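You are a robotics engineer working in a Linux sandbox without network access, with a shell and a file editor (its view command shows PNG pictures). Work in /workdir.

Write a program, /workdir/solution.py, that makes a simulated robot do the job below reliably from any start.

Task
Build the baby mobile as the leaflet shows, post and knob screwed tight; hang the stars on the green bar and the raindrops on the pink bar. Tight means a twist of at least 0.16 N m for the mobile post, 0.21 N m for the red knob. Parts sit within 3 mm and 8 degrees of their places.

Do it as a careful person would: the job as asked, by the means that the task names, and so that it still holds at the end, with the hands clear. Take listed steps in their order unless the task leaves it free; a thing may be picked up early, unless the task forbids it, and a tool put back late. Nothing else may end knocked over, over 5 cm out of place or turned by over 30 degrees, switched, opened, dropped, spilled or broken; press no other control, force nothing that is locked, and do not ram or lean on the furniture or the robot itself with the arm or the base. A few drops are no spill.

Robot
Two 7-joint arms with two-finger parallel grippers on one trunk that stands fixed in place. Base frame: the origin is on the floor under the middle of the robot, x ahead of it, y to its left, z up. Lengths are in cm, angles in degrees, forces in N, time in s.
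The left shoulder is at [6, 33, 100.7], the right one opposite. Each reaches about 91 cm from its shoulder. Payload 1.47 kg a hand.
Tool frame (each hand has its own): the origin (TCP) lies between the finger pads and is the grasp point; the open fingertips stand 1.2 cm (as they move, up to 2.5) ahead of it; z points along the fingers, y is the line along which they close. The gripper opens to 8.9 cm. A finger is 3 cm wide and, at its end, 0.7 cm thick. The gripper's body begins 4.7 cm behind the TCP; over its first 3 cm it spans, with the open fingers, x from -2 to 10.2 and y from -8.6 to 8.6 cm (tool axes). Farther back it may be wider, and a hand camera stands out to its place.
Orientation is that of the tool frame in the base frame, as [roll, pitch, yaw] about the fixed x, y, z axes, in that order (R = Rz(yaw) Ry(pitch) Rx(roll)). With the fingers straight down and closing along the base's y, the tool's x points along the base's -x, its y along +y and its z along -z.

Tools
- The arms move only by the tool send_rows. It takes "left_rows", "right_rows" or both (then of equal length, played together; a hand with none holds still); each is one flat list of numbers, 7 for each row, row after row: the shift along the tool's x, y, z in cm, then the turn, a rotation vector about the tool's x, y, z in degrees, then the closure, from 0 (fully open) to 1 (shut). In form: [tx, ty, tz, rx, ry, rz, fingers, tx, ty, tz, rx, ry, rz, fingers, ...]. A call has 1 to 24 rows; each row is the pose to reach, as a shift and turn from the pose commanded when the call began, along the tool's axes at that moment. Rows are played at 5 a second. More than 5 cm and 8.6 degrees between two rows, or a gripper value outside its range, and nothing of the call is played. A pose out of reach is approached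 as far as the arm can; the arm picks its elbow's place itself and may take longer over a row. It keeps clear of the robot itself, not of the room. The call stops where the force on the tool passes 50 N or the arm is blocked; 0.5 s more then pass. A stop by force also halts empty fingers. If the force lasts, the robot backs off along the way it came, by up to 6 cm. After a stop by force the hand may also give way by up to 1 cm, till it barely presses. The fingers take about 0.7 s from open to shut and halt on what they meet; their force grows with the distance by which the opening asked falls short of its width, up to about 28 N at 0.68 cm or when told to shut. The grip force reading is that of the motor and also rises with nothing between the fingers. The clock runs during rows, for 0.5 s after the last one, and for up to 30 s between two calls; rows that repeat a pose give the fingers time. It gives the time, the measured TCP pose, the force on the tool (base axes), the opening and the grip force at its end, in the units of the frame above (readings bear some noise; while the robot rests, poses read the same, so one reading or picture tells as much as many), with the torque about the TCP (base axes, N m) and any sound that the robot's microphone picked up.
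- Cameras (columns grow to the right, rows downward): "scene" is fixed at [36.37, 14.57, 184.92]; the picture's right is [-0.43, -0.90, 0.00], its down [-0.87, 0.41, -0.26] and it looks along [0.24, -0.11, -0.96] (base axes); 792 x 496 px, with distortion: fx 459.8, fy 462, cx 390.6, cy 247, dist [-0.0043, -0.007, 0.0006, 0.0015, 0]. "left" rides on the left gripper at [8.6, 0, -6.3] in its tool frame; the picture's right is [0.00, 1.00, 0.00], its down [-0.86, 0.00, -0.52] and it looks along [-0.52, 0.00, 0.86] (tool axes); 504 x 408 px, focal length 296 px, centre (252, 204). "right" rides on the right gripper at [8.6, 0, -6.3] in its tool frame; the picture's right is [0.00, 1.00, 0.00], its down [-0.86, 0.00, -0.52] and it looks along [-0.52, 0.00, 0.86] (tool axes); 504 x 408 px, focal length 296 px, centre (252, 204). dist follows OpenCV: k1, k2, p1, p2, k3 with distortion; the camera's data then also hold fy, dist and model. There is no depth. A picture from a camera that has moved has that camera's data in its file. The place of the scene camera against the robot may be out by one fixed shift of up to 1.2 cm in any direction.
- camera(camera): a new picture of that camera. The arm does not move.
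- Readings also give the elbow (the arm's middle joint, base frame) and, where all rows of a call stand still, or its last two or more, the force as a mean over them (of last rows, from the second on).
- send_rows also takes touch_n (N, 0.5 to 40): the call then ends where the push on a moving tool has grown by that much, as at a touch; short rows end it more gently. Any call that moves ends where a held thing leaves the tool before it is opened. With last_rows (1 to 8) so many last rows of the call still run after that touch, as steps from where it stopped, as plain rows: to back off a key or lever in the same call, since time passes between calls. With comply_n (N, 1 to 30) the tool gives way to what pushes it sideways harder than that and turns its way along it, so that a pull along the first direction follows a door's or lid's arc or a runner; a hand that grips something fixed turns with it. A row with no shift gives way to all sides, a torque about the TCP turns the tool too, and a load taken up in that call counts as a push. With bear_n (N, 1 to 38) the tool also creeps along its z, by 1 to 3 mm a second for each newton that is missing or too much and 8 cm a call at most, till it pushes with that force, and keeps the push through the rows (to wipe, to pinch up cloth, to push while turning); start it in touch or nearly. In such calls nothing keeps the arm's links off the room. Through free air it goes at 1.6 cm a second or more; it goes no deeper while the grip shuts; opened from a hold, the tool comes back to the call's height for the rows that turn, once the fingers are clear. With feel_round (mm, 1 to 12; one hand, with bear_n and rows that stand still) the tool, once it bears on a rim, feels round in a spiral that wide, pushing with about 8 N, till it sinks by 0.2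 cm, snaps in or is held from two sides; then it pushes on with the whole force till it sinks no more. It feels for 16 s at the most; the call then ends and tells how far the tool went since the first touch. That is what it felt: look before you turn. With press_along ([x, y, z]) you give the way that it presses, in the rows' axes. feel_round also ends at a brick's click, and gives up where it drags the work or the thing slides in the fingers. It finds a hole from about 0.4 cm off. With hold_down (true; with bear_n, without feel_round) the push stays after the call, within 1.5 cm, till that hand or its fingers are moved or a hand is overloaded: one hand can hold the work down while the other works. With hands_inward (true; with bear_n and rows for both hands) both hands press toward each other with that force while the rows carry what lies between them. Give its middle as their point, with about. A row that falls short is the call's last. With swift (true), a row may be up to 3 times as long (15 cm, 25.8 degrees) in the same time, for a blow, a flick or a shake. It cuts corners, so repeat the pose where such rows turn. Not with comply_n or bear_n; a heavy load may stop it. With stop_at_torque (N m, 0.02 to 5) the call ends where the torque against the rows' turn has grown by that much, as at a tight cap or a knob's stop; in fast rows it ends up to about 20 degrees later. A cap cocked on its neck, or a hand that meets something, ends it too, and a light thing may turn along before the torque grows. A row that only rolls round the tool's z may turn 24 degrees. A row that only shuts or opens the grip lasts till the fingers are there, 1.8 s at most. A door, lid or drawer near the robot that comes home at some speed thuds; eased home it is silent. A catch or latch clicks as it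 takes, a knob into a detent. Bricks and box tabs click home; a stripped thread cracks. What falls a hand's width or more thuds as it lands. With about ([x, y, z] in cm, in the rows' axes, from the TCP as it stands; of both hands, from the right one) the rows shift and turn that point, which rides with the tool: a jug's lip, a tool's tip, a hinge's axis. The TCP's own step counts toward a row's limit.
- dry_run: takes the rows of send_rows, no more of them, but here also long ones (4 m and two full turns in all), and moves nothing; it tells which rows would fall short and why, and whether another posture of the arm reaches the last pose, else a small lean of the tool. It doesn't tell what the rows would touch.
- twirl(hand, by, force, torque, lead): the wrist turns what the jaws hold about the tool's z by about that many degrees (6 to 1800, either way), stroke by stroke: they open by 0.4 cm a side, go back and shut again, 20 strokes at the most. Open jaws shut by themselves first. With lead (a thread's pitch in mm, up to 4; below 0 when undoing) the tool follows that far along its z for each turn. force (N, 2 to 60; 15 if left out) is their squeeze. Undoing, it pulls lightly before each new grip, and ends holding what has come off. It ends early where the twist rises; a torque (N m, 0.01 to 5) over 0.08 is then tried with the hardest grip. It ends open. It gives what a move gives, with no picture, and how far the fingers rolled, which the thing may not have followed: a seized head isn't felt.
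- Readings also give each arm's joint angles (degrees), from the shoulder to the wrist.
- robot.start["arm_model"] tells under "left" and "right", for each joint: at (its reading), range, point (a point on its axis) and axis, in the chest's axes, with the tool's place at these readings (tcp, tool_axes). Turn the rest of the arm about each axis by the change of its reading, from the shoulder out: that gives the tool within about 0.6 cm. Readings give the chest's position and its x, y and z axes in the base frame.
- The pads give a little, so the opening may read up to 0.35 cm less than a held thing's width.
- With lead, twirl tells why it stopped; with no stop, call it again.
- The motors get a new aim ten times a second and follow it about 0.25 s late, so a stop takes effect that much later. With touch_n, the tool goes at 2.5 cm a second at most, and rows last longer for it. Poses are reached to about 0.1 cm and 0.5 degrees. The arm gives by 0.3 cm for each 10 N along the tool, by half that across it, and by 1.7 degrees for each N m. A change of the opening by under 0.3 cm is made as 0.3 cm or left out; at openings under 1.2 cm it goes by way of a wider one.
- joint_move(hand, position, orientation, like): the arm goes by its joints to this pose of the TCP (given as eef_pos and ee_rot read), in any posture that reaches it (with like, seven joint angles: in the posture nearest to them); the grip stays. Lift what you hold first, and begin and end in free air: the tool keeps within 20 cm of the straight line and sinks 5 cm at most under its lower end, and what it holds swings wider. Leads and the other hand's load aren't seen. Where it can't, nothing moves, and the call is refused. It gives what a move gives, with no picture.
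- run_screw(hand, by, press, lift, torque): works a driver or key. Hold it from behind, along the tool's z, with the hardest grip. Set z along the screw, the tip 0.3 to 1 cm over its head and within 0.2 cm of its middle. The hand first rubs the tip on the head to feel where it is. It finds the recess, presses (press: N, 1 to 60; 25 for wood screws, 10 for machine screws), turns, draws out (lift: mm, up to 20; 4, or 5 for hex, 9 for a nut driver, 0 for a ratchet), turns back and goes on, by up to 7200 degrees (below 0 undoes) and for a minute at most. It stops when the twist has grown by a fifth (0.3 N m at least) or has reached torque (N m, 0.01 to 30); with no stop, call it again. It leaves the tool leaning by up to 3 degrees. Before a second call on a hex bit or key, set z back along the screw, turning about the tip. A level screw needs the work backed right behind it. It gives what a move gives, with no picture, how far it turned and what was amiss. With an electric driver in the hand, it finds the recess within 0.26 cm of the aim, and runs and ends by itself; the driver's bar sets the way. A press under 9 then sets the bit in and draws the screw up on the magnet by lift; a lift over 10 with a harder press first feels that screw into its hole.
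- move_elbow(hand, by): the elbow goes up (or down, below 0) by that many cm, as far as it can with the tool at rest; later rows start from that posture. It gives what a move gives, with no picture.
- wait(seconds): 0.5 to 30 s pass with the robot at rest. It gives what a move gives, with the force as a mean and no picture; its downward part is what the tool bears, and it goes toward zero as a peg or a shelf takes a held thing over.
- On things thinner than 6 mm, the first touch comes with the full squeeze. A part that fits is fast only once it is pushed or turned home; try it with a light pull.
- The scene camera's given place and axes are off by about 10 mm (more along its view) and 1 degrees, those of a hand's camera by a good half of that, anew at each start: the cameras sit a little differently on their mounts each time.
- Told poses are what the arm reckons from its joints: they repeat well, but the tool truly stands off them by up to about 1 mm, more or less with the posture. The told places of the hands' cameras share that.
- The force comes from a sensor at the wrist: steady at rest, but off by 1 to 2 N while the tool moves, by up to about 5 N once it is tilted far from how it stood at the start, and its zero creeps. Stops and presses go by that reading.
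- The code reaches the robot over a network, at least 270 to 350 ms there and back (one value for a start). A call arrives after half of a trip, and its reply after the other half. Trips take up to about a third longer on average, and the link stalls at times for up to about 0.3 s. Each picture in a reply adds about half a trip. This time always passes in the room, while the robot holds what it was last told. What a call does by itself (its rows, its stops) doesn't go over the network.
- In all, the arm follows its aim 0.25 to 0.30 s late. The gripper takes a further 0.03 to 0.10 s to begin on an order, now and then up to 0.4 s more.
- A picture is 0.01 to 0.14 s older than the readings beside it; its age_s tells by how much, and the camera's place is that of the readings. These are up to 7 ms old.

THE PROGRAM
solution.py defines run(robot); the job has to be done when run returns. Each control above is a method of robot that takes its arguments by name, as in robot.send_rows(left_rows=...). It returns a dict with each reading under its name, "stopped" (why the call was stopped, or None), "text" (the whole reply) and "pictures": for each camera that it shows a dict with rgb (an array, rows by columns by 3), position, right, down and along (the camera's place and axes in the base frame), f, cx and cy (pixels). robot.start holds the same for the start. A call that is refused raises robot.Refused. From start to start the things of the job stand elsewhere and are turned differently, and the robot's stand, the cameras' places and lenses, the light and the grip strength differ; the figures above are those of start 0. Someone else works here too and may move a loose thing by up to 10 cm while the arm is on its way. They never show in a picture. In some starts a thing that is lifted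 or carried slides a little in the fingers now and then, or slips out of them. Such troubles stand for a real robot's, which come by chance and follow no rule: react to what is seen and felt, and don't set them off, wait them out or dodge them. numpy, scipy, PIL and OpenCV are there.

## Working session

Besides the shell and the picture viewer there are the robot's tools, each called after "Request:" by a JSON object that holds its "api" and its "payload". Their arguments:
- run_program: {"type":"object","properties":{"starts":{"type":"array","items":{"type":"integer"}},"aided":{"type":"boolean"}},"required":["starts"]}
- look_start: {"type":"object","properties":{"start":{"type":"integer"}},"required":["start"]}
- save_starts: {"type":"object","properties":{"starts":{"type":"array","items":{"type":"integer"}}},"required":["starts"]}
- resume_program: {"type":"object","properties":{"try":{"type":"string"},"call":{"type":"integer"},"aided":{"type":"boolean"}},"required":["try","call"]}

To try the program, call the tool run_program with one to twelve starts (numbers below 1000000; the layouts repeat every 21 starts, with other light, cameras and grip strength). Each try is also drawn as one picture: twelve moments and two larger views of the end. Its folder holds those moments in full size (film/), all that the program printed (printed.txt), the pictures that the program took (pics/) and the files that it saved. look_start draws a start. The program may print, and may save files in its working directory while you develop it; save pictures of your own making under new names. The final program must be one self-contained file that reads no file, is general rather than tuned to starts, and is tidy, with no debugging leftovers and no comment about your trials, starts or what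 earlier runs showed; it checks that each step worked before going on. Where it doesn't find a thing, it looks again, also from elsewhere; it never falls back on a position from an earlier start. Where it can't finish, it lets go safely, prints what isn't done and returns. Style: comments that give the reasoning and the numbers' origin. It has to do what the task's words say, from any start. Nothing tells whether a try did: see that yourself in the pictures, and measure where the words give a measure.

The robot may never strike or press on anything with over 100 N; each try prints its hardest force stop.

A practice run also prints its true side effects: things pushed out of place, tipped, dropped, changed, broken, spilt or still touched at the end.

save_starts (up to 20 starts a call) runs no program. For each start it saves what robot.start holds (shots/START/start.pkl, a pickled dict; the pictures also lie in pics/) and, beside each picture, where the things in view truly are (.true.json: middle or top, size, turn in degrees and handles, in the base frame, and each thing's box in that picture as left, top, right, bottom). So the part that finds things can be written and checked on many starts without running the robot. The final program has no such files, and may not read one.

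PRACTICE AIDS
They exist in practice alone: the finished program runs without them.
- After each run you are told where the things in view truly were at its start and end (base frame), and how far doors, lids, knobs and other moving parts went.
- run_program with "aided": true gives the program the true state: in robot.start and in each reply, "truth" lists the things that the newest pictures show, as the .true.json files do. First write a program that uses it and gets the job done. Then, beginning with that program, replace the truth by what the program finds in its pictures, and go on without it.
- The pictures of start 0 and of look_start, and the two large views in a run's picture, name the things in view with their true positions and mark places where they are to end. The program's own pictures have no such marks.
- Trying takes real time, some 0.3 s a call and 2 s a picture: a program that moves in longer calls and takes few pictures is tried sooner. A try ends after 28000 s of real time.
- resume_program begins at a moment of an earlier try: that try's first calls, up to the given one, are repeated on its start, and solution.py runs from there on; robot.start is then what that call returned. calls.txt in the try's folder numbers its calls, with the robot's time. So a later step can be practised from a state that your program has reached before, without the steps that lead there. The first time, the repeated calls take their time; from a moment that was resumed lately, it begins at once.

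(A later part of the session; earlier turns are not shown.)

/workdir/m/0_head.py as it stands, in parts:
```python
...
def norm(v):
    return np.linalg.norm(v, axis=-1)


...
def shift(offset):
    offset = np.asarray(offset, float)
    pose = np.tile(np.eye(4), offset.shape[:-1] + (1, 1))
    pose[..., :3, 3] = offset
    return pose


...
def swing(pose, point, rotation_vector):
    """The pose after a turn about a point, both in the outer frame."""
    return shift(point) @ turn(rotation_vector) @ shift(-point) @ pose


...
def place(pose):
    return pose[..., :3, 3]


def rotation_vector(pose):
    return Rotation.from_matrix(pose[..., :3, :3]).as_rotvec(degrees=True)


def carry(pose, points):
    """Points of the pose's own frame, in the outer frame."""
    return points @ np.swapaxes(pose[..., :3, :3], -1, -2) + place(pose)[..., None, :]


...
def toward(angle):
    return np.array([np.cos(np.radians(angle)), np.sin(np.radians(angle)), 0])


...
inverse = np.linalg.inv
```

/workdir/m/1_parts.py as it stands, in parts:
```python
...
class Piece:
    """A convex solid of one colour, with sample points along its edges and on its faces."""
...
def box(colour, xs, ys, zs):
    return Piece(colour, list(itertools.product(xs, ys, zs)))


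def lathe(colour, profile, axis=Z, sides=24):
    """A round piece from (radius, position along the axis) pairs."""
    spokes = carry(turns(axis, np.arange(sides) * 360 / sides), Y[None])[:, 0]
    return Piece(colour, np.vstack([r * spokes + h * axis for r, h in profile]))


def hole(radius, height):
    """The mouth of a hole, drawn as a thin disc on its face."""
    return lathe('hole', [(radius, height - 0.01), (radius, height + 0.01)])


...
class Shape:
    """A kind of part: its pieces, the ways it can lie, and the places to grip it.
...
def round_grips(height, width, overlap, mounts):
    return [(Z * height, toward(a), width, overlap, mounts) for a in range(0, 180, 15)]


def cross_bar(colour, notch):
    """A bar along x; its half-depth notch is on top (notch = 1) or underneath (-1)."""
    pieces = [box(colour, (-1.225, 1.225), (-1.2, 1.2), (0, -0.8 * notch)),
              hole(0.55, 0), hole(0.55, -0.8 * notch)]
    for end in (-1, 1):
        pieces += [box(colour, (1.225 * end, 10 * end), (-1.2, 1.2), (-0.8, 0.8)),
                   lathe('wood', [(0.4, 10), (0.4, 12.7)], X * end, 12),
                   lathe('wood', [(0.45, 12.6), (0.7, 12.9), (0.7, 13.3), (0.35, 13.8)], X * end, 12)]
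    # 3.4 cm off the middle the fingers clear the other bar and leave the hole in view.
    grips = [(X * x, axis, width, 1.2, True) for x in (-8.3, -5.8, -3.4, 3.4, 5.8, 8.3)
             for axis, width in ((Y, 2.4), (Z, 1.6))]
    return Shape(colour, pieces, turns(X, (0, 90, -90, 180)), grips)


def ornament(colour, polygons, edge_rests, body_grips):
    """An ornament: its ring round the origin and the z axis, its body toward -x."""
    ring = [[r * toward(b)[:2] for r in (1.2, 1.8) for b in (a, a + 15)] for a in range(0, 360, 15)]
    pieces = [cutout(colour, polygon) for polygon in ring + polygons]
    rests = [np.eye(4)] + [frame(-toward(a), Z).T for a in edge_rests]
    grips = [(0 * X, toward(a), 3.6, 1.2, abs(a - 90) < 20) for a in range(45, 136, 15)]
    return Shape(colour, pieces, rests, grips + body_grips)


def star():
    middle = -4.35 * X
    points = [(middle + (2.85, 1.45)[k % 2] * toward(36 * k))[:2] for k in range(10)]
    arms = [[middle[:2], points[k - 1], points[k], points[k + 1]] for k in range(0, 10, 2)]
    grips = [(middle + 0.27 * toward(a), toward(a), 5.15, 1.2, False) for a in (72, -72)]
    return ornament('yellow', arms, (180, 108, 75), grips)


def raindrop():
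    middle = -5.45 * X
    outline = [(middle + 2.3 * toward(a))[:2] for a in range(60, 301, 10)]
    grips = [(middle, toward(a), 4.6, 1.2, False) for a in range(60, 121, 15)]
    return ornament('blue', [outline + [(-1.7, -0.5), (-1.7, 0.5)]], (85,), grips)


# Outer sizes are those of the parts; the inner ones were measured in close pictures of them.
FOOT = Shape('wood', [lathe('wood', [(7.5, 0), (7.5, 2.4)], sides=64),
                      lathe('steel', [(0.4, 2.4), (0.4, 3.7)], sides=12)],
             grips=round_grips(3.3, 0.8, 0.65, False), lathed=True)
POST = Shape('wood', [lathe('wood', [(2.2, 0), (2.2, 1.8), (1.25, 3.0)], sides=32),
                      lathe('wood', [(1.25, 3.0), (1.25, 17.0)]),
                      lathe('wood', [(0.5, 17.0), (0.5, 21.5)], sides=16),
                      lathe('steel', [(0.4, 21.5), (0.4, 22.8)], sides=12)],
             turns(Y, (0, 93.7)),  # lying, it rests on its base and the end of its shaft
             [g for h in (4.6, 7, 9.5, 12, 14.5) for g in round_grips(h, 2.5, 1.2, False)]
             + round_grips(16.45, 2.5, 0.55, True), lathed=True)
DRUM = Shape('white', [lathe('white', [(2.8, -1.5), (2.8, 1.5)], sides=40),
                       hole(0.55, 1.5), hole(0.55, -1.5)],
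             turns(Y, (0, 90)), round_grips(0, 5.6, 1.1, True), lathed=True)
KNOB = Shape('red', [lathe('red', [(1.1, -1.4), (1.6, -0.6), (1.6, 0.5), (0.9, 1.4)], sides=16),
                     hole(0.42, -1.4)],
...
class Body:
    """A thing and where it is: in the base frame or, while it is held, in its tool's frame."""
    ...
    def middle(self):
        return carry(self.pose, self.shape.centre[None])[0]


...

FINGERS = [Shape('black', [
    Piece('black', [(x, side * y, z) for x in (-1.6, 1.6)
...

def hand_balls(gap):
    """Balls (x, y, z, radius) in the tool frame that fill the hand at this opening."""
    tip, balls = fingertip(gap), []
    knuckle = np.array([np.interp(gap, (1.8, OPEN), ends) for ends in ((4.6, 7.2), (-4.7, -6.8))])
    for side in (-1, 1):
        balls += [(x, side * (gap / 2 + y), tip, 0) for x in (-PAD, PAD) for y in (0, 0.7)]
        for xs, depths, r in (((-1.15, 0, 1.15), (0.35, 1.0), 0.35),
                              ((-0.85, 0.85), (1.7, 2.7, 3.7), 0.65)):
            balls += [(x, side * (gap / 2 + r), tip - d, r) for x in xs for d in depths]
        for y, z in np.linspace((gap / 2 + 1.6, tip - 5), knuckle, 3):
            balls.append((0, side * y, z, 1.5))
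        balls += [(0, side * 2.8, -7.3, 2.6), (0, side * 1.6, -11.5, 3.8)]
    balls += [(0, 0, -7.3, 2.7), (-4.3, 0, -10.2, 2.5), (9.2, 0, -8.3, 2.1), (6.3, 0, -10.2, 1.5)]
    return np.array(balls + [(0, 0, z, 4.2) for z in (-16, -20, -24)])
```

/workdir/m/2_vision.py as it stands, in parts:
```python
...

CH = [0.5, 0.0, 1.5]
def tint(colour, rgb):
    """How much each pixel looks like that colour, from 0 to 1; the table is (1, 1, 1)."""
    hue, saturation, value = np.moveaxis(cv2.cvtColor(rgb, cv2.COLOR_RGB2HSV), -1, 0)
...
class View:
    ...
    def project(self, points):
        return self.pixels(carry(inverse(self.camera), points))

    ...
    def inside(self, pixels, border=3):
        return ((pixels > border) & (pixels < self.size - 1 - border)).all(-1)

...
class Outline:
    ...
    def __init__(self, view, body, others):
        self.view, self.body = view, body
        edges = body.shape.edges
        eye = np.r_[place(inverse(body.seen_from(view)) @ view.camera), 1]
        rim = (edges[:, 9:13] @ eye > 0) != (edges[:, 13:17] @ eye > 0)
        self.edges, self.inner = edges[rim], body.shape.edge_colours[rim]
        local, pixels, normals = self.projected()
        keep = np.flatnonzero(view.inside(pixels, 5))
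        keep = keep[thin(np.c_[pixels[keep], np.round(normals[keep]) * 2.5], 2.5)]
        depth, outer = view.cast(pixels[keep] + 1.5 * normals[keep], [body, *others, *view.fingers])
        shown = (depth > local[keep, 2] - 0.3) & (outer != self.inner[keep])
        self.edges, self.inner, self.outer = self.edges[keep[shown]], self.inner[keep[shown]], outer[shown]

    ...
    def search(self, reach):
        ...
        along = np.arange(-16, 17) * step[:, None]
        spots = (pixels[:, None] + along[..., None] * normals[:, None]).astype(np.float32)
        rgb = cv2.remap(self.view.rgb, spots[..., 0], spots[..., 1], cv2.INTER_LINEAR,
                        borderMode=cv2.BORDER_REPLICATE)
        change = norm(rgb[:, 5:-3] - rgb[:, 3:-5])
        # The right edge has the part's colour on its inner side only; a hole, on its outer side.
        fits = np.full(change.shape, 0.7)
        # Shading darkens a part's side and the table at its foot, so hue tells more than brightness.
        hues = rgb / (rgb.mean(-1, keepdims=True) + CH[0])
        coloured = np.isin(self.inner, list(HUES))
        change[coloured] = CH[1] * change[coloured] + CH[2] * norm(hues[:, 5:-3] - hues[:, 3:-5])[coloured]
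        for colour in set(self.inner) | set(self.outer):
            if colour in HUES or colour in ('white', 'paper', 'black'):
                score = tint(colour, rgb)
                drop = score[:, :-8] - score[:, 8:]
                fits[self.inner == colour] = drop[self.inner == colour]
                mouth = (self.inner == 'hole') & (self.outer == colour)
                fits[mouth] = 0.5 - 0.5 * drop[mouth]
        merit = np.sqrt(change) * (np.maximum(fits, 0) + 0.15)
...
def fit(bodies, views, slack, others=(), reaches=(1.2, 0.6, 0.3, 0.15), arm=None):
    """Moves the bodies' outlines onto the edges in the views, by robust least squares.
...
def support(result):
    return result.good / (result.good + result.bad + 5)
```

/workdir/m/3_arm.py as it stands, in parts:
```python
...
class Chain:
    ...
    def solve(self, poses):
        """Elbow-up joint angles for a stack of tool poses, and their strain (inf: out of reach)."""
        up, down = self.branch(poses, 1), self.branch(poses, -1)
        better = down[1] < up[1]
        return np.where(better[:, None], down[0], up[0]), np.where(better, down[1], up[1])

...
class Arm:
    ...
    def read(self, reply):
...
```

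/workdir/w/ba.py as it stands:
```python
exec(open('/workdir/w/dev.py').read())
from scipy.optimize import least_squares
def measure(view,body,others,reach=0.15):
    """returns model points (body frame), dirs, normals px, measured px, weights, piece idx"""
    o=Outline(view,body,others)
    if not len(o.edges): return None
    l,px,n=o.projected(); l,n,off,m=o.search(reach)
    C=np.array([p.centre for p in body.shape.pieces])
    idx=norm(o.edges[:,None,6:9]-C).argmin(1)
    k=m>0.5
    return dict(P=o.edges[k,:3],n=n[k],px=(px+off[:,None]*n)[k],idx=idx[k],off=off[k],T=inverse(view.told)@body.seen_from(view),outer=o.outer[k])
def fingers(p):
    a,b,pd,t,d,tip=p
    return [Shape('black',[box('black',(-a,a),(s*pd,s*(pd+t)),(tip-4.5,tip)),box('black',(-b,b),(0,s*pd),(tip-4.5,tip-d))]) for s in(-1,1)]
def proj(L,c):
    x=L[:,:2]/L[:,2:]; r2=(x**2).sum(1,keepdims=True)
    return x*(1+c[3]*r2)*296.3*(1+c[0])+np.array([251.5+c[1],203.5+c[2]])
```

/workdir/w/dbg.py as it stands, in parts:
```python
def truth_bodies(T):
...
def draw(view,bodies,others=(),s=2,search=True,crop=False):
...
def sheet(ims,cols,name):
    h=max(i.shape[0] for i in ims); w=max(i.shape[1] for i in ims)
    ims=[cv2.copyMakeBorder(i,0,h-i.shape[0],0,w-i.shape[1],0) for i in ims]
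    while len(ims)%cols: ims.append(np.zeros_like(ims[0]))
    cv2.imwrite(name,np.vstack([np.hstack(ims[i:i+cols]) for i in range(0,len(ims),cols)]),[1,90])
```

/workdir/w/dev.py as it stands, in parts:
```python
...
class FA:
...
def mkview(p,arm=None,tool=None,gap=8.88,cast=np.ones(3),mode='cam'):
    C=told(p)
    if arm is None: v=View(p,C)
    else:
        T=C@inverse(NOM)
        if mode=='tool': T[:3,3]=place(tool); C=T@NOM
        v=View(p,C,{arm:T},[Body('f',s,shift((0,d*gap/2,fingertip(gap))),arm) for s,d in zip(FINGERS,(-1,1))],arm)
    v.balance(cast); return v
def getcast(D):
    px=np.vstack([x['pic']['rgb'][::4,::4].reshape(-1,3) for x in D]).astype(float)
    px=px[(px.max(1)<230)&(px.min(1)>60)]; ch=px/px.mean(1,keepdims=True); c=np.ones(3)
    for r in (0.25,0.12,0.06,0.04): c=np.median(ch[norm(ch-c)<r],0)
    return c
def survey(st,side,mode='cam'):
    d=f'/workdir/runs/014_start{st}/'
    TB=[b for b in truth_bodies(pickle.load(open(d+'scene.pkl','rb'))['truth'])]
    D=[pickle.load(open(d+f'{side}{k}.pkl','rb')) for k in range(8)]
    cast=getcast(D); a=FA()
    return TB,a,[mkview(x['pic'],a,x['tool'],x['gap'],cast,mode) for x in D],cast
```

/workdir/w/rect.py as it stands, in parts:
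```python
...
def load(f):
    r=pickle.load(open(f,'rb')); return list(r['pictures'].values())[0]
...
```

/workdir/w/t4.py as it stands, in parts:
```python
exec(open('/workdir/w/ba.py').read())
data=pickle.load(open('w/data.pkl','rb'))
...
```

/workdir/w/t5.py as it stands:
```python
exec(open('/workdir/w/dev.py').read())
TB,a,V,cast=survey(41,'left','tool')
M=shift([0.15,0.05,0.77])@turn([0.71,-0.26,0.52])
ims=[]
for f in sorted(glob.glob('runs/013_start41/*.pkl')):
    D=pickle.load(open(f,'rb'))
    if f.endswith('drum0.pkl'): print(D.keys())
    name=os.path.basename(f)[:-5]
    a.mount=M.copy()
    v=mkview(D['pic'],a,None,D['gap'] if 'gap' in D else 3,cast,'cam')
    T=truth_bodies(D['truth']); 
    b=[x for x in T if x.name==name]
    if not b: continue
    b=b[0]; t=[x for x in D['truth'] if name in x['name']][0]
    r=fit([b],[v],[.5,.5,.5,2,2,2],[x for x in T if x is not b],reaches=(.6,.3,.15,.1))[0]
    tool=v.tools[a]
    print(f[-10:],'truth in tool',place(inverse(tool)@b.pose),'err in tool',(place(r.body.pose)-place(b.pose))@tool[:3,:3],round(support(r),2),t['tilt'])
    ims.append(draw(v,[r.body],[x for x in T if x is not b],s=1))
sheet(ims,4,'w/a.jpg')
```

View /workdir/w/a.jpg

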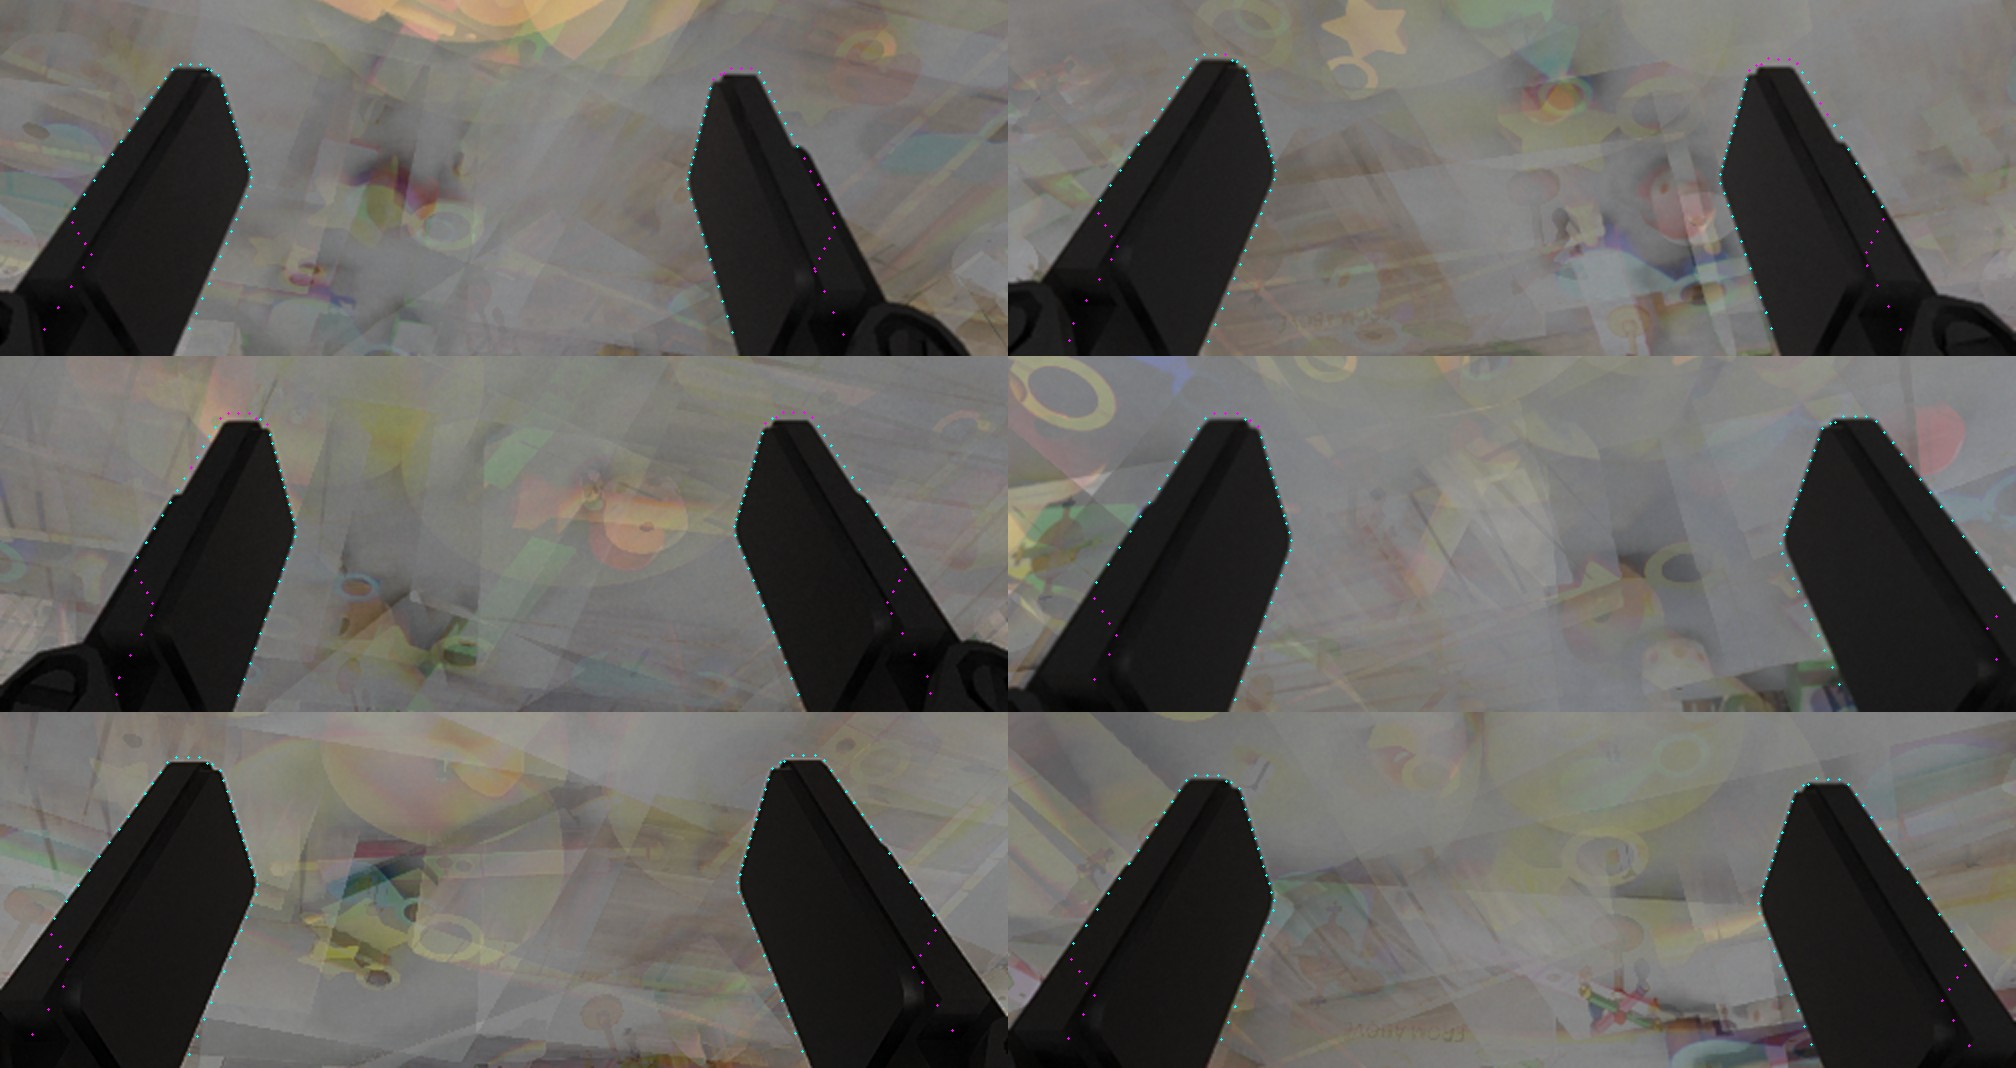

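```bash
cd /workdir; sed -i "s/v=mkview(D\['pic'\],a,None,D\['gap'\] if 'gap' in D else 3,cast,'cam')/v=mkview(D['pictures']['left'],a,None,dict(drum=5.6,knob=3.15).get(name,2.4) if f[-5]!='0' else 8.88,cast,'cam')/" w/t5.py; python w/t5.py; python -c "
import pickle;D=pickle.load(open('runs/013_start41/drum1.pkl','rb'));print(D['taken'],D['text'])"
```

```text
dict_keys(['stopped', 'text', 'taken', 'truth', 'pictures'])
/drum0.pkl truth in tool [-1.01  0.08  1.77] err in tool [ 0.03 -0.05  0.06] 0.5 0
/drum1.pkl truth in tool [-0.99  0.07  1.75] err in tool [-0.   -0.05  0.11] 0.56 0
/drum2.pkl truth in tool [-0.96  0.05  1.79] err in tool [-0.03 -0.03  0.06] 0.55 0
green0.pkl truth in tool [-0.03  0.13  1.96] err in tool [-0.13 -0.12  0.03] 0.83 1
green1.pkl truth in tool [-0.03  0.17  2.01] err in tool [-0.23 -0.16  0.05] 0.95 0
green2.pkl truth in tool [-0.02  0.16  1.95] err in tool [-0.16 -0.16  0.12] 0.95 0
/knob0.pkl truth in tool [-0.09 -0.    5.54] err in tool [ 0.3   0.03 -0.31] 0.93 0
/knob1.pkl truth in tool [ 0.13 -0.01  1.35] err in tool [ 0.27 -0.   -0.11] 0.66 0
/knob2.pkl truth in tool [ 0.23 -0.07  1.42] err in tool [ 0.1   0.09 -0.16] 0.83 0
/knob3.pkl truth in tool [0.25 0.13 1.34] err in tool [ 0.04 -0.12 -0.08] 0.67 1
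/pink0.pkl truth in tool [3.28 0.13 2.02] err in tool [-0.11 -0.13 -0.07] 0.79 0
/pink1.pkl truth in tool [ 3.08 -0.01  1.98] err in tool [ 0.13  0.01 -0.12] 0.92 0
/pink2.pkl truth in tool [ 3.15 -0.04  1.91] err in tool [ 0.03  0.04 -0.05] 0.9 1
/pink3.pkl truth in tool [ 3.17 -0.01  6.54] err in tool [ 0.27 -0.04 -0.69] 0.81 16
 taken
```

```bash
cd /workdir; python - <<'E'
import re
s=open('m/1_parts.py').read()
a=s.index("FINGERS = [Shape('black', [");b=s.index("def hand_balls")
s=s[:a]+'''# Each finger as its camera sees it, from the pad's face and the tip; fitted to many pictures.
# Its root and linkage only hide things.
FINGERS = [Shape('black', [box('black', (-1.61, 1.61), (side * 0.055, side * 0.67), (-3.0, -0.44)),
                           box('black', (-1.39, 1.39), (side * -0.025, side * 0.055), (-5.5, -0.35)),
                           box('mask', (-1.3, 1.75), (side * 0.055, side * 1.0), (-6.5, -2.3)),
                           box('mask', (-1.0, 2.0), (side * 0.3, side * 4.5), (-8.0, -4.0))])
           for side in (-1, 1)]


'''+s[b:]
s=s.replace('''DRUM = Shape('white', [lathe('white', [(2.8, -1.5), (2.8, 1.5)], sides=40),
                       hole(0.55, 1.5), hole(0.55, -1.5)],''','''DRUM = Shape('white', [lathe('shade', [(2.8, -1.48), (2.8, 1.48)], sides=40),
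                       *(lathe('white', [(2.8, z), (2.8, 0.99 * z)], sides=40) for z in (-1.5, 1.5)),
                       hole(0.55, 1.5), hole(0.55, -1.5)],''')
open('m/1_parts.py','w').write(s)
s=open('m/2_vision.py').read()
s=s.replace("\nCH = [0.5, 0.0, 1.5]\n","\n")
s=s.replace("hues = rgb / (rgb.mean(-1, keepdims=True) + CH[0])","hues = rgb / (rgb.mean(-1, keepdims=True) + 0.5)")
s=s.replace("change[coloured] = CH[1] * change[coloured] + CH[2] * norm(hues[:, 5:-3] - hues[:, 3:-5])[coloured]","change[coloured] = 1.5 * norm(hues[:, 5:-3] - hues[:, 3:-5])[coloured]")
s=s.replace("rim = (edges[:, 9:13] @ eye > 0) != (edges[:, 13:17] @ eye > 0)","rim = (edges[:, 9:13] @ eye > 0) != (edges[:, 13:17] @ eye > 0)\n        rim &= body.shape.edge_colours != 'mask'")
s=s.replace("shown = (depth > local[keep, 2] - 0.3) & (outer != self.inner[keep])","shown = (depth > local[keep, 2] - 0.3) & (outer != self.inner[keep]) & (outer != 'mask')")
open('m/2_vision.py','w').write(s)
E
cat > w/t6.py <<'E'
exec(open('/workdir/w/dev.py').read())
import json
ims=[]; out=[]
for st in (0,3,6,10,13,41):
    for side in ('left','right'):
        TB,a,V,cast=survey(st,side,'tool')
        B=[b for b in TB if b.name not in('leaflet',)]; O=[b for b in TB if b not in B]
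        F=V[0].fingers
        for v in V: v.fingers=[]
        fit(F,V[:4],[1e-4]*6,reaches=(1.6,1.2,0.6,0.3,0.15),arm=a); m1=a.mount.copy()
        r=fit(B+F,V,[[1,1,.03,.2,.2,20]]*len(B)+[[1e-4]*6]*2,O,reaches=(1.2,0.6,0.3,0.15,.1),arm=a)
        for v in V: v.fingers=F
        e=np.array([x.body.middle-b.middle for x,b in zip(r,B) if x.good>60])
        print(st,side,place(m1),place(a.mount),rotation_vector(a.mount),'err rms',np.sqrt((e[:,:2]**2).sum(1).mean()).round(2),'mean',e.mean(0),[round(float(support(x)),2) for x in r])
        out.append((st,side,a.mount.copy(),[(x.body.name,x.body.pose) for x in r[:-2]]))
        if side=='left': ims.append(draw(V[5],[x.body for x in r[:-2]],O,s=1.3)); 
        if st==0 and side=='left':
            V[5].fingers=[]; ims[-1]=draw(V[5],[x.body for x in r],O,s=1.3)
pickle.dump(out,open('w/fits.pkl','wb'))
sheet(ims,3,'w/a.jpg')
E
time python w/t6.py
```

```text
0 left [ 0.66  0.1  -0.6 ] [ 0.7   0.1  -0.61] [-0.12 -0.25 -0.7 ] err rms 0.16 mean [ 0.07 -0.05 -0.01] [0.95, 0.86, 0.96, 0.94, 0.74, 0.86, 0.95, 0.9, 0.95, 0.97, 0.93, 0.96]
0 right [ 0.28  0.34 -0.41] [ 0.27  0.48 -0.5 ] [ 0.97 -0.16 -0.8 ] err rms 0.16 mean [ 0.03  0.04 -0.02] [0.91, 0.72, 0.89, 0.93, 0.69, 0.77, 0.91, 0.94, 0.85, 0.94, 0.99, 0.89]
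3 left [-0.24  0.25 -0.56] [-0.25  0.35 -0.61] [0.56 0.16 0.11] err rms 0.21 mean [ 0.03  0.12 -0.  ] [0.67, 0.78, 0.98, 0.96, 0.78, 0.85, 0.75, 0.96, 0.96, 0.99, 0.89, 0.99]
3 right [-0.38  0.54  0.72] [-0.33  0.54  0.69] [ 0.   -0.49  0.29] err rms 0.13 mean [ 0.02 -0.03 -0.02] [0.94, 0.79, 0.9, 0.86, 0.73, 0.74, 0.9, 0.93, 0.98, 0.95, 0.98, 0.89]
6 left [0.13 0.71 0.51] [0.15 0.76 0.49] [ 0.3  -0.1   0.09] err rms 0.12 mean [-0.    0.03 -0.  ] [0.62, 0.77, 0.93, 0.95, 0.77, 0.86, 0.0, 0.92, 0.95, 0.98, 0.93, 0.97]
6 right [-0.04  0.42  0.59] [0.02 0.45 0.57] [ 0.29 -0.56 -0.19] err rms 0.21 mean [ 0.06 -0.18 -0.  ] [0.76, 0.82, 0.62, 0.91, 0.72, 0.78, 0.95, 0.93, 0.87, 0.98, 0.99, 0.9]
10 left [ 0.09 -0.07  1.22] [ 0.09 -0.05  1.19] [ 0.47 -0.13 -0.57] err rms 0.13 mean [-0.03  0.07 -0.  ] [0.63, 0.85, 0.96, 0.94, 0.79, 0.85, 0.0, 0.9, 0.97, 0.97, 0.81, 0.91]
10 right [0.06 0.72 1.01] [0.03 0.79 0.99] [ 0.42  0.08 -0.42] err rms 0.15 mean [0.04 0.04 0.  ] [0.73, 0.71, 0.87, 0.55, 0.8, 0.49, 0.93, 0.94, 0.55, 0.88, 0.88, 0.77]
13 left [-0.07 -0.44 -0.06] [-0.07 -0.41 -0.08] [0.47 0.09 0.23] err rms 0.12 mean [ 0.03 -0.07  0.  ] [0.73, 0.81, 0.9, 0.95, 0.73, 0.85, 0.13, 0.92, 0.85, 0.94, 0.86, 0.92]
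13 right [ 0.04  0.28 -0.97] [ 0.02  0.28 -0.99] [-0.2   0.04 -0.12] err rms 0.15 mean [ 0.06 -0.04 -0.01] [0.91, 0.81, 0.86, 0.95, 0.73, 0.77, 0.91, 0.94, 0.91, 0.87, 0.98, 0.89]
41 left [ 0.08 -0.02  0.79] [0.13 0.03 0.76] [ 0.65 -0.19  0.51] err rms 0.17 mean [0.13 0.01 0.01] [0.67, 0.74, 0.94, 0.88, 0.75, 0.84, 0.82, 0.94, 0.82, 0.96, 0.89, 0.96]
41 right [-0.23  0.28 -0.62] [-0.3   0.3  -0.63] [0.08 0.46 0.27] err rms 0.18 mean [ 0.06  0.09 -0.  ] [0.88, 0.8, 0.94, 0.9, 0.71, 0.74, 0.9, 0.93, 0.97, 0.9, 0.95, 0.92]
real	0m16.965s
user	0m30.690s
sys	0m0.112s
```

View /workdir/w/a.jpg

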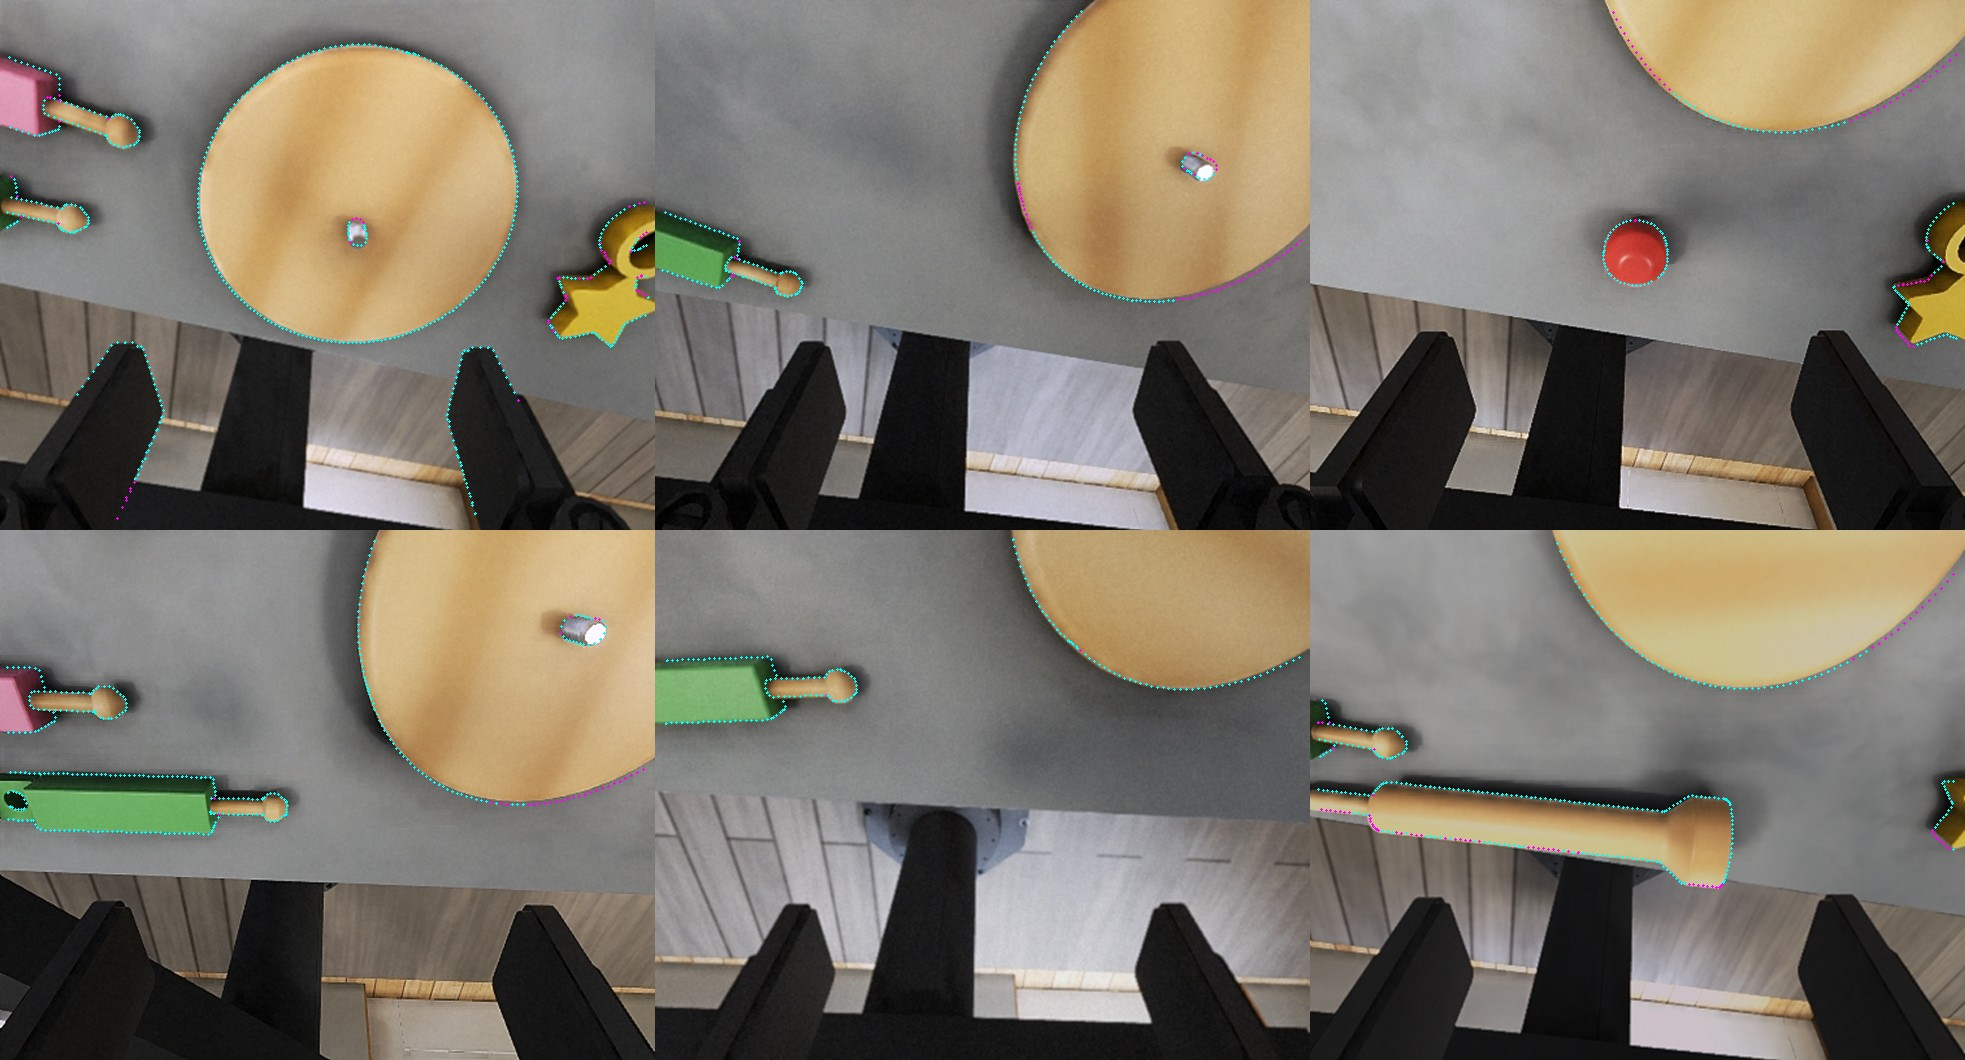

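```bash
cd /workdir; cat > w/t7.py <<'E'
exec(open('/workdir/w/ba.py').read())
import json
def foot(p): return [lathe('wood',[(p[0],0),(p[0],p[1]),(p[2],p[3])],sides=64),lathe('steel',[(p[4],2.4),(p[4],p[5])],sides=12)]
def post(p): return [lathe('wood',[(p[0],0),(p[1],p[2]),(p[3],p[4])],sides=32),lathe('wood',[(p[3],p[4]),(p[3],p[5])]),lathe('wood',[(p[6],p[5]),(p[6],p[7])],sides=16),lathe('steel',[(p[8],p[7]),(p[8],p[9])],sides=12)]
def knob(p): return [lathe('red',[(p[0],-1.4),(p[1],p[2]),(p[3],p[4]),(p[5],p[6]),(p[7],1.4)],sides=24)]
def drum(p): return [lathe('shade', [(p[0], -1.48), (p[0], 1.48)], sides=40),*(lathe('white', [(p[1], z*p[3]), (p[1], 0.99 * z*p[3])], sides=40) for z in (-1.5, 1.5)),hole(p[2], 1.5*p[3]), hole(p[2], -1.5*p[3])]
def bar(colour,notch):
    def f(p):
        w,h,L,hr,pr,b0,b1,b2,b3,r1,r2,r3,nw=p
        pieces = [box(colour, (-nw, nw), (-w, w), (0, -h * notch)),hole(hr, 0), hole(hr, -h * notch)]
        for end in (-1, 1):
            pieces += [box(colour, (nw * end, L * end), (-w, w), (-h, h)),lathe('wood', [(pr, L), (pr, 12.7)], X * end, 12),lathe('wood', [(pr, b0), (r1, b1), (r2, b2), (r3, b3)], X * end, 12)]
        return pieces
    return f
def ring(p): return [[r * toward(b)[:2] for r in (p[0], p[1]) for b in (a, a + 15)] for a in range(0, 360, 15)]
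def cut(c,polygon,h): return Piece(c, [(x, y, z) for x, y in polygon for z in (-h, h)])
def star(p):
    m=-p[2]*X; arms=[]
    for k in range(5):
        a=72*k; arms.append([m[:2],(m+p[4]*toward(a-36))[:2],(m+p[3]*toward(a)-p[5]*toward(a+90))[:2],(m+p[3]*toward(a)+p[5]*toward(a+90))[:2],(m+p[4]*toward(a+36))[:2]])
    return [cut('yellow',q,p[6]) for q in ring(p)+arms]
def drop(p):
    m=-p[2]*X; o=[(m+p[3]*toward(a))[:2] for a in range(60,301,10)]
    return [cut('blue',q,p[6]) for q in ring(p)+[o+[(-p[4],-p[5]),(-p[4],p[5])]]]
bp=[1.2,.8,10,.55,.4,12.55,12.9,13.3,13.8,.7,.7,.3,1.225]
S={'foot':(foot,[7.5,2.1,7.2,2.4,.4,3.7]),'post':(post,[2.2,2.2,1.8,1.25,3,17,.5,21.5,.4,22.8]),'knob':(knob,[1.1,1.5,-.7,1.6,0,1.45,.7,.8]),'drum':(drum,[2.8,2.8,.55,1]),
 'green':(bar('green',1),bp),'pink':(bar('pink',-1),bp),'star':(star,[1.2,1.8,4.35,2.7,1.45,.12,.8]),'drop':(drop,[1.2,1.8,5.45,2.3,1.7,.4,.8])}
sets=[]
for st,side,m,poses in pickle.load(open('w/fits.pkl','rb')):
    TB,a,V,cast=survey(st,side,'tool'); a.mount=m
    for b,(n,p) in zip([b for b in TB if b.name!='leaflet'],poses): b.pose=p
    sets.append((TB,V))
TB=truth_bodies(json.load(open('shots/20/pics/000_scene.true.json'))['things'])
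for side in('left','right'):
    D=[]
    for f in sorted(glob.glob(f'runs/004_start20/pics/0*_{side}.png'))[1:]:
        j=json.load(open(f[:-3]+'json')); j['rgb']=cv2.imread(f)[:,:,::-1]; D.append(dict(pic=j))
    cast=getcast(D); a=FA(); V=[mkview(x['pic'],a,None,8.88,cast,'cam') for x in D]
    F=V[0].fingers; B=[b for b in TB if b.name!='leaflet']
    for v in V: v.fingers=[]
    fit(F,V[:4],[1e-4]*6,reaches=(1.6,1.2,0.6,0.3,0.15),arm=a)
    r=fit(B+F,V,[[.2,.2,.03,.2,.2,2]]*len(B)+[[1e-4]*6]*2,[],reaches=(0.6,0.3,0.15,.1),arm=a)
    for v in V: v.fingers=F
    sets.append(([x.body for x in r[:-2]],V))
def sd(pieces,T,K,px,idx):
    out=np.zeros(len(px))
    for i in np.unique(idx):
        L=carry(T,pieces[i].corners); q=(L/np.maximum(L[:,2:],.5))@K.T
        e=ConvexHull(q[:,:2]).equations; out[idx==i]=(px[idx==i]@e[:,:2].T+e[:,2]).max(1)
    return out
for name in sys.argv[1:]:
    f,p=S[name]; p=np.array(p,float); p0=p.copy(); bias=-0.3
    for it in range(3):
        sh=Shape('x',f(p)); var=[f(p+0.01*e) for e in np.eye(len(p))]; JJ=[];RR=[];WW=[]
        for TB,V in sets:
            for b in TB:
                if b.name!=name: continue
                O=[x for x in TB if x is not b]
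                for v in V:
                    d=carry(inverse(v.camera),b.middle[None])[0]
                    if d[2]<3 or norm(d)>32 or not v.inside(v.project(b.middle[None]))[0]: continue
                    bb=fit([Body(name,sh,b.pose)],[v],[.2,.2,.02,.1,.1,1],O,reaches=(.2,))[0].body
                    m=measure(v,bb,O,.15)
                    if not m or len(m['px'])<25: continue
                    T=inverse(v.camera)@bb.pose; r=sd(sh.pieces,T,v.matrix,m['px'],m['idx'])
                    J=np.column_stack([(sd(q,T,v.matrix,m['px'],m['idx'])-r)/.01 for q in var]+[-np.ones(len(r))]); r=r-bias
                    P=np.column_stack([(sd(sh.pieces,inverse(v.camera)@q,v.matrix,m['px'],m['idx'])-r-bias)/.01 for q in (shift(.01*X)@bb.pose,shift(.01*Y)@bb.pose,shift(.01*Z)@bb.pose,swing(bb.pose,bb.middle,.01*Z))])
                    w=1/(1+(r/.8)**2); A=np.linalg.solve(P.T@(P*w[:,None])+np.diag(9/np.array([.2,.2,.1,1])**2),P.T*w)
                    JJ.append(J-P@(A@J)); RR.append(r-P@(A@r)); WW.append(w)
        J,r,w=np.vstack(JJ),np.concatenate(RR),np.concatenate(WW)
        pr=np.r_[np.full(len(p),9/.1**2),1e6]
        d=-np.linalg.solve(J.T@(J*w[:,None])+np.diag(pr),J.T@(r*w)+pr*np.r_[p-p0,0]); p+=d[:-1]; bias+=d[-1]
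        print(name,len(RR),'mad',np.median(abs(r)).round(3),p.round(2).tolist(),round(bias,2),flush=True)
E
export OMP_NUM_THREADS=1; (python w/t7.py foot post knob drum star > w/o1.txt 2>&1 &) ; time python w/t7.py green pink drop; sleep 20; cat w/o1.txt
```

```text
green 13 mad 0.446 [1.21, 0.75, 10.02, 0.56, 0.44, 12.54, 12.88, 13.35, 13.82, 0.72, 0.73, 0.31, 1.24] -0.3
green 13 mad 0.307 [1.22, 0.74, 10.03, 0.56, 0.45, 12.54, 12.88, 13.37, 13.82, 0.72, 0.73, 0.31, 1.24] -0.3
green 13 mad 0.299 [1.22, 0.74, 10.03, 0.56, 0.45, 12.53, 12.87, 13.38, 13.82, 0.73, 0.73, 0.31, 1.24] -0.3
pink 8 mad 0.343 [1.22, 0.77, 10.04, 0.55, 0.44, 12.53, 12.9, 13.34, 13.81, 0.7, 0.73, 0.32, 1.22] -0.3
pink 8 mad 0.266 [1.23, 0.77, 10.04, 0.55, 0.45, 12.53, 12.89, 13.35, 13.81, 0.71, 0.74, 0.32, 1.22] -0.3
pink 8 mad 0.255 [1.23, 0.76, 10.04, 0.55, 0.45, 12.53, 12.89, 13.35, 13.81, 0.71, 0.74, 0.32, 1.22] -0.3
drop 20 mad 0.454 [1.14, 1.82, 5.44, 2.32, 1.65, 0.49, 0.76] -0.3
drop 19 mad 0.31 [1.13, 1.83, 5.44, 2.33, 1.63, 0.52, 0.74] -0.3
drop 19 mad 0.289 [1.13, 1.84, 5.44, 2.33, 1.63, 0.53, 0.74] -0.3
foot 52 mad 0.445 [7.59, 1.99, 7.29, 2.28, 0.4, 3.62] -0.3
foot 52 mad 0.294 [7.63, 1.94, 7.28, 2.27, 0.4, 3.61] -0.3
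foot 52 mad 0.27 [7.64, 1.91, 7.25, 2.27, 0.4, 3.6] -0.3
post 20 mad 0.629 [2.22, 2.21, 1.72, 1.3, 2.97, 17.02, 0.54, 21.5, 0.38, 22.79] -0.3
post 20 mad 0.217 [2.22, 2.22, 1.7, 1.31, 2.96, 17.03, 0.55, 21.51, 0.38, 22.78] -0.3
post 20 mad 0.198 [2.22, 2.22, 1.7, 1.31, 2.96, 17.04, 0.55, 21.51, 0.37, 22.77] -0.3
knob 25 mad 0.789 [1.11, 1.57, -0.77, 1.61, 0.04, 1.52, 0.67, 0.81] -0.3
knob 25 mad 0.485 [1.09, 1.59, -0.8, 1.61, 0.04, 1.56, 0.67, 0.83] -0.3
knob 25 mad 0.307 [1.05, 1.59, -0.81, 1.6, 0.01, 1.57, 0.67, 0.85] -0.3
drum 13 mad 0.516 [2.81, 2.87, 0.56, 0.96] -0.3
drum 13 mad 0.414 [2.81, 2.87, 0.56, 0.92] -0.3
drum 13 mad 0.427 [2.81, 2.87, 0.56, 0.91] -0.3
star 41 mad 0.786 [1.14, 1.83, 4.24, 2.74, 1.56, 0.16, 0.76] -0.3
star 41 mad 0.506 [1.11, 1.85, 4.18, 2.77, 1.63, 0.17, 0.74] -0.3
star 41 mad 0.381 [1.1, 1.85, 4.16, 2.79, 1.65, 0.18, 0.73] -0.3
real	0m10.531s
user	0m10.010s
sys	0m0.387s
```

```bash
cd /workdir; for d in runs/014_*; do echo $d $(stat -c %y $d/start.pkl | cut -c12-19) $(stat -c %y $d/scene.pkl | cut -c12-19) $(stat -c %y $d/right7.pkl | cut -c12-19) $(stat -c %y $d/film.png | cut -c12-19) $(tail -1 $d/calls.txt); done
python - <<'E'
s=open('m/1_parts.py').read()
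s=s.replace('''    pieces = [box(colour, (-1.225, 1.225), (-1.2, 1.2), (0, -0.8 * notch)),
              hole(0.55, 0), hole(0.55, -0.8 * notch)]
    for end in (-1, 1):
        pieces += [box(colour, (1.225 * end, 10 * end), (-1.2, 1.2), (-0.8, 0.8)),
                   lathe('wood', [(0.4, 10), (0.4, 12.7)], X * end, 12),
                   lathe('wood', [(0.45, 12.6), (0.7, 12.9), (0.7, 13.3), (0.35, 13.8)], X * end, 12)]
''','''    def block(xs, zs):  # with its long edges rounded
        return Piece(colour, [*itertools.product(xs, (-1.2, 1.2), np.multiply(zs, 0.88)),
                              *itertools.product(xs, (-1.12, 1.12), zs)])

    pieces = [block((-1.225, 1.225), (0, -0.8 * notch)), hole(0.55, 0), hole(0.55, -0.8 * notch)]
    for end in (-1, 1):
        pieces += [block((1.225 * end, 10 * end), (-0.8, 0.8)),
                   lathe('wood', [(0.43, 10), (0.43, 12.6)], X * end, 12),
                   lathe('wood', [(0.43, 12.53), (0.7, 12.88), (0.71, 13.36), (0.3, 13.8)], X * end, 12)]
''')
s=s.replace("for r in (1.2, 1.8) for b","for r in (1.15, 1.8) for b")
s=s.replace('''    middle = -4.35 * X
    points = [(middle + (2.85, 1.45)[k % 2] * toward(36 * k))[:2] for k in range(10)]
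    arms = [[middle[:2], points[k - 1], points[k], points[k + 1]] for k in range(0, 10, 2)]
    grips = [(middle + 0.27 * toward(a), toward(a), 5.15, 1.2, False) for a in (72, -72)]
''','''    middle = -4.17 * X
    arm = ((0, 0), (1.6, -36), (2.78, -3.5), (2.78, 3.5), (1.6, 36))
    arms = [[(middle + r * toward(a + b))[:2] for r, b in arm] for a in range(0, 360, 72)]
    grips = [(middle + 0.23 * toward(a), toward(a), 5.1, 1.2, False) for a in (72, -72)]
''')
s=s.replace("[(-1.7, -0.5), (-1.7, 0.5)]","[(-1.65, -0.5), (-1.65, 0.5)]")
s=s.replace("lathe('wood', [(7.5, 0), (7.5, 2.4)], sides=64)","lathe('wood', [(7.5, 0), (7.55, 2.0), (7.2, 2.4)], sides=64)")
s=s.replace('''[(2.2, 0), (2.2, 1.8), (1.25, 3.0)], sides=32),
                      lathe('wood', [(1.25, 3.0), (1.25, 17.0)]),
                      lathe('wood', [(0.5, 17.0), (0.5, 21.5)], sides=16),
                      lathe('steel', [(0.4, 21.5), (0.4, 22.8)], sides=12)],''','''[(2.2, 0), (2.2, 1.7), (1.29, 2.96)], sides=32),
                      lathe('wood', [(1.29, 2.96), (1.29, 17.0)]),
                      lathe('wood', [(0.53, 17.0), (0.53, 21.5)], sides=16),
                      lathe('steel', [(0.37, 21.5), (0.37, 22.8)], sides=12)],''')
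s=s.replace("round_grips(h, 2.5, 1.2, False)","round_grips(h, 2.6, 1.2, False)").replace("round_grips(16.45, 2.5, 0.55, True)","round_grips(16.45, 2.6, 0.55, True)").replace("(0, 93.7)","(0, 93.5)")
s=s.replace("[(1.1, -1.4), (1.6, -0.6), (1.6, 0.5), (0.9, 1.4)], sides=16","[(1.03, -1.4), (1.58, -0.8), (1.57, 0.67), (0.85, 1.4)]")
open('m/1_parts.py','w').write(s)
E
cat > w/lay.py <<'E'
exec(open('/workdir/w/dev.py').read())
import json
COL=dict(wood=(90,160,220),white=(255,255,255),shade=(255,255,255),green=(60,180,60),pink=(200,150,255),red=(30,30,220),yellow=(0,220,255),blue=(230,140,50),paper=(190,200,200),steel=(80,80,80),hole=(0,0,0))
def top(B,title='',s=3.4):
    im=np.full((int(85*s),int(125*s),3),110,np.uint8)
    px=lambda P:np.int32(np.c_[(65-P[:,1])*s,(115-P[:,0])*s])
    for y in(33,-33):
        for r in(64.5,72): cv2.circle(im,tuple(px(np.array([[6,y]]))[0].tolist()),int(r*s),(60,60,60),1)
    for b in B:
        for p in b.shape.pieces: cv2.fillConvexPoly(im,cv2.convexHull(px(carry(b.pose,p.corners))),COL[p.colour])
    cv2.putText(im,title,(5,20),0,.7,(0,0,0),2); return im
def layout(st): return truth_bodies(json.load(open(f'/workdir/shots/{st}/pics/000_scene.true.json'))['things'])
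if __name__=='__main__' and 'lay' in sys.argv[0]:
    sheet([top(layout(s),str(s)) for s in range(21)],4,'w/a.jpg')
E
python w/lay.py
```

```text
runs/014_start0 03:49:40 03:49:46 03:50:24 00:00:00 40 66.2 s wait
runs/014_start10 03:49:55 03:50:01 03:50:37 00:00:00 38 64.2 s wait
runs/014_start13 03:49:39 03:49:45 03:50:25 00:00:00 40 69.2 s wait
runs/014_start3 03:49:55 03:50:00 03:50:37 00:00:00 40 66.1 s wait
runs/014_start41 03:49:39 03:49:45 03:50:24 00:00:00 40 67.8 s wait
runs/014_start6 03:49:39 03:49:45 03:50:24 00:00:00 40 68.0 s wait
```

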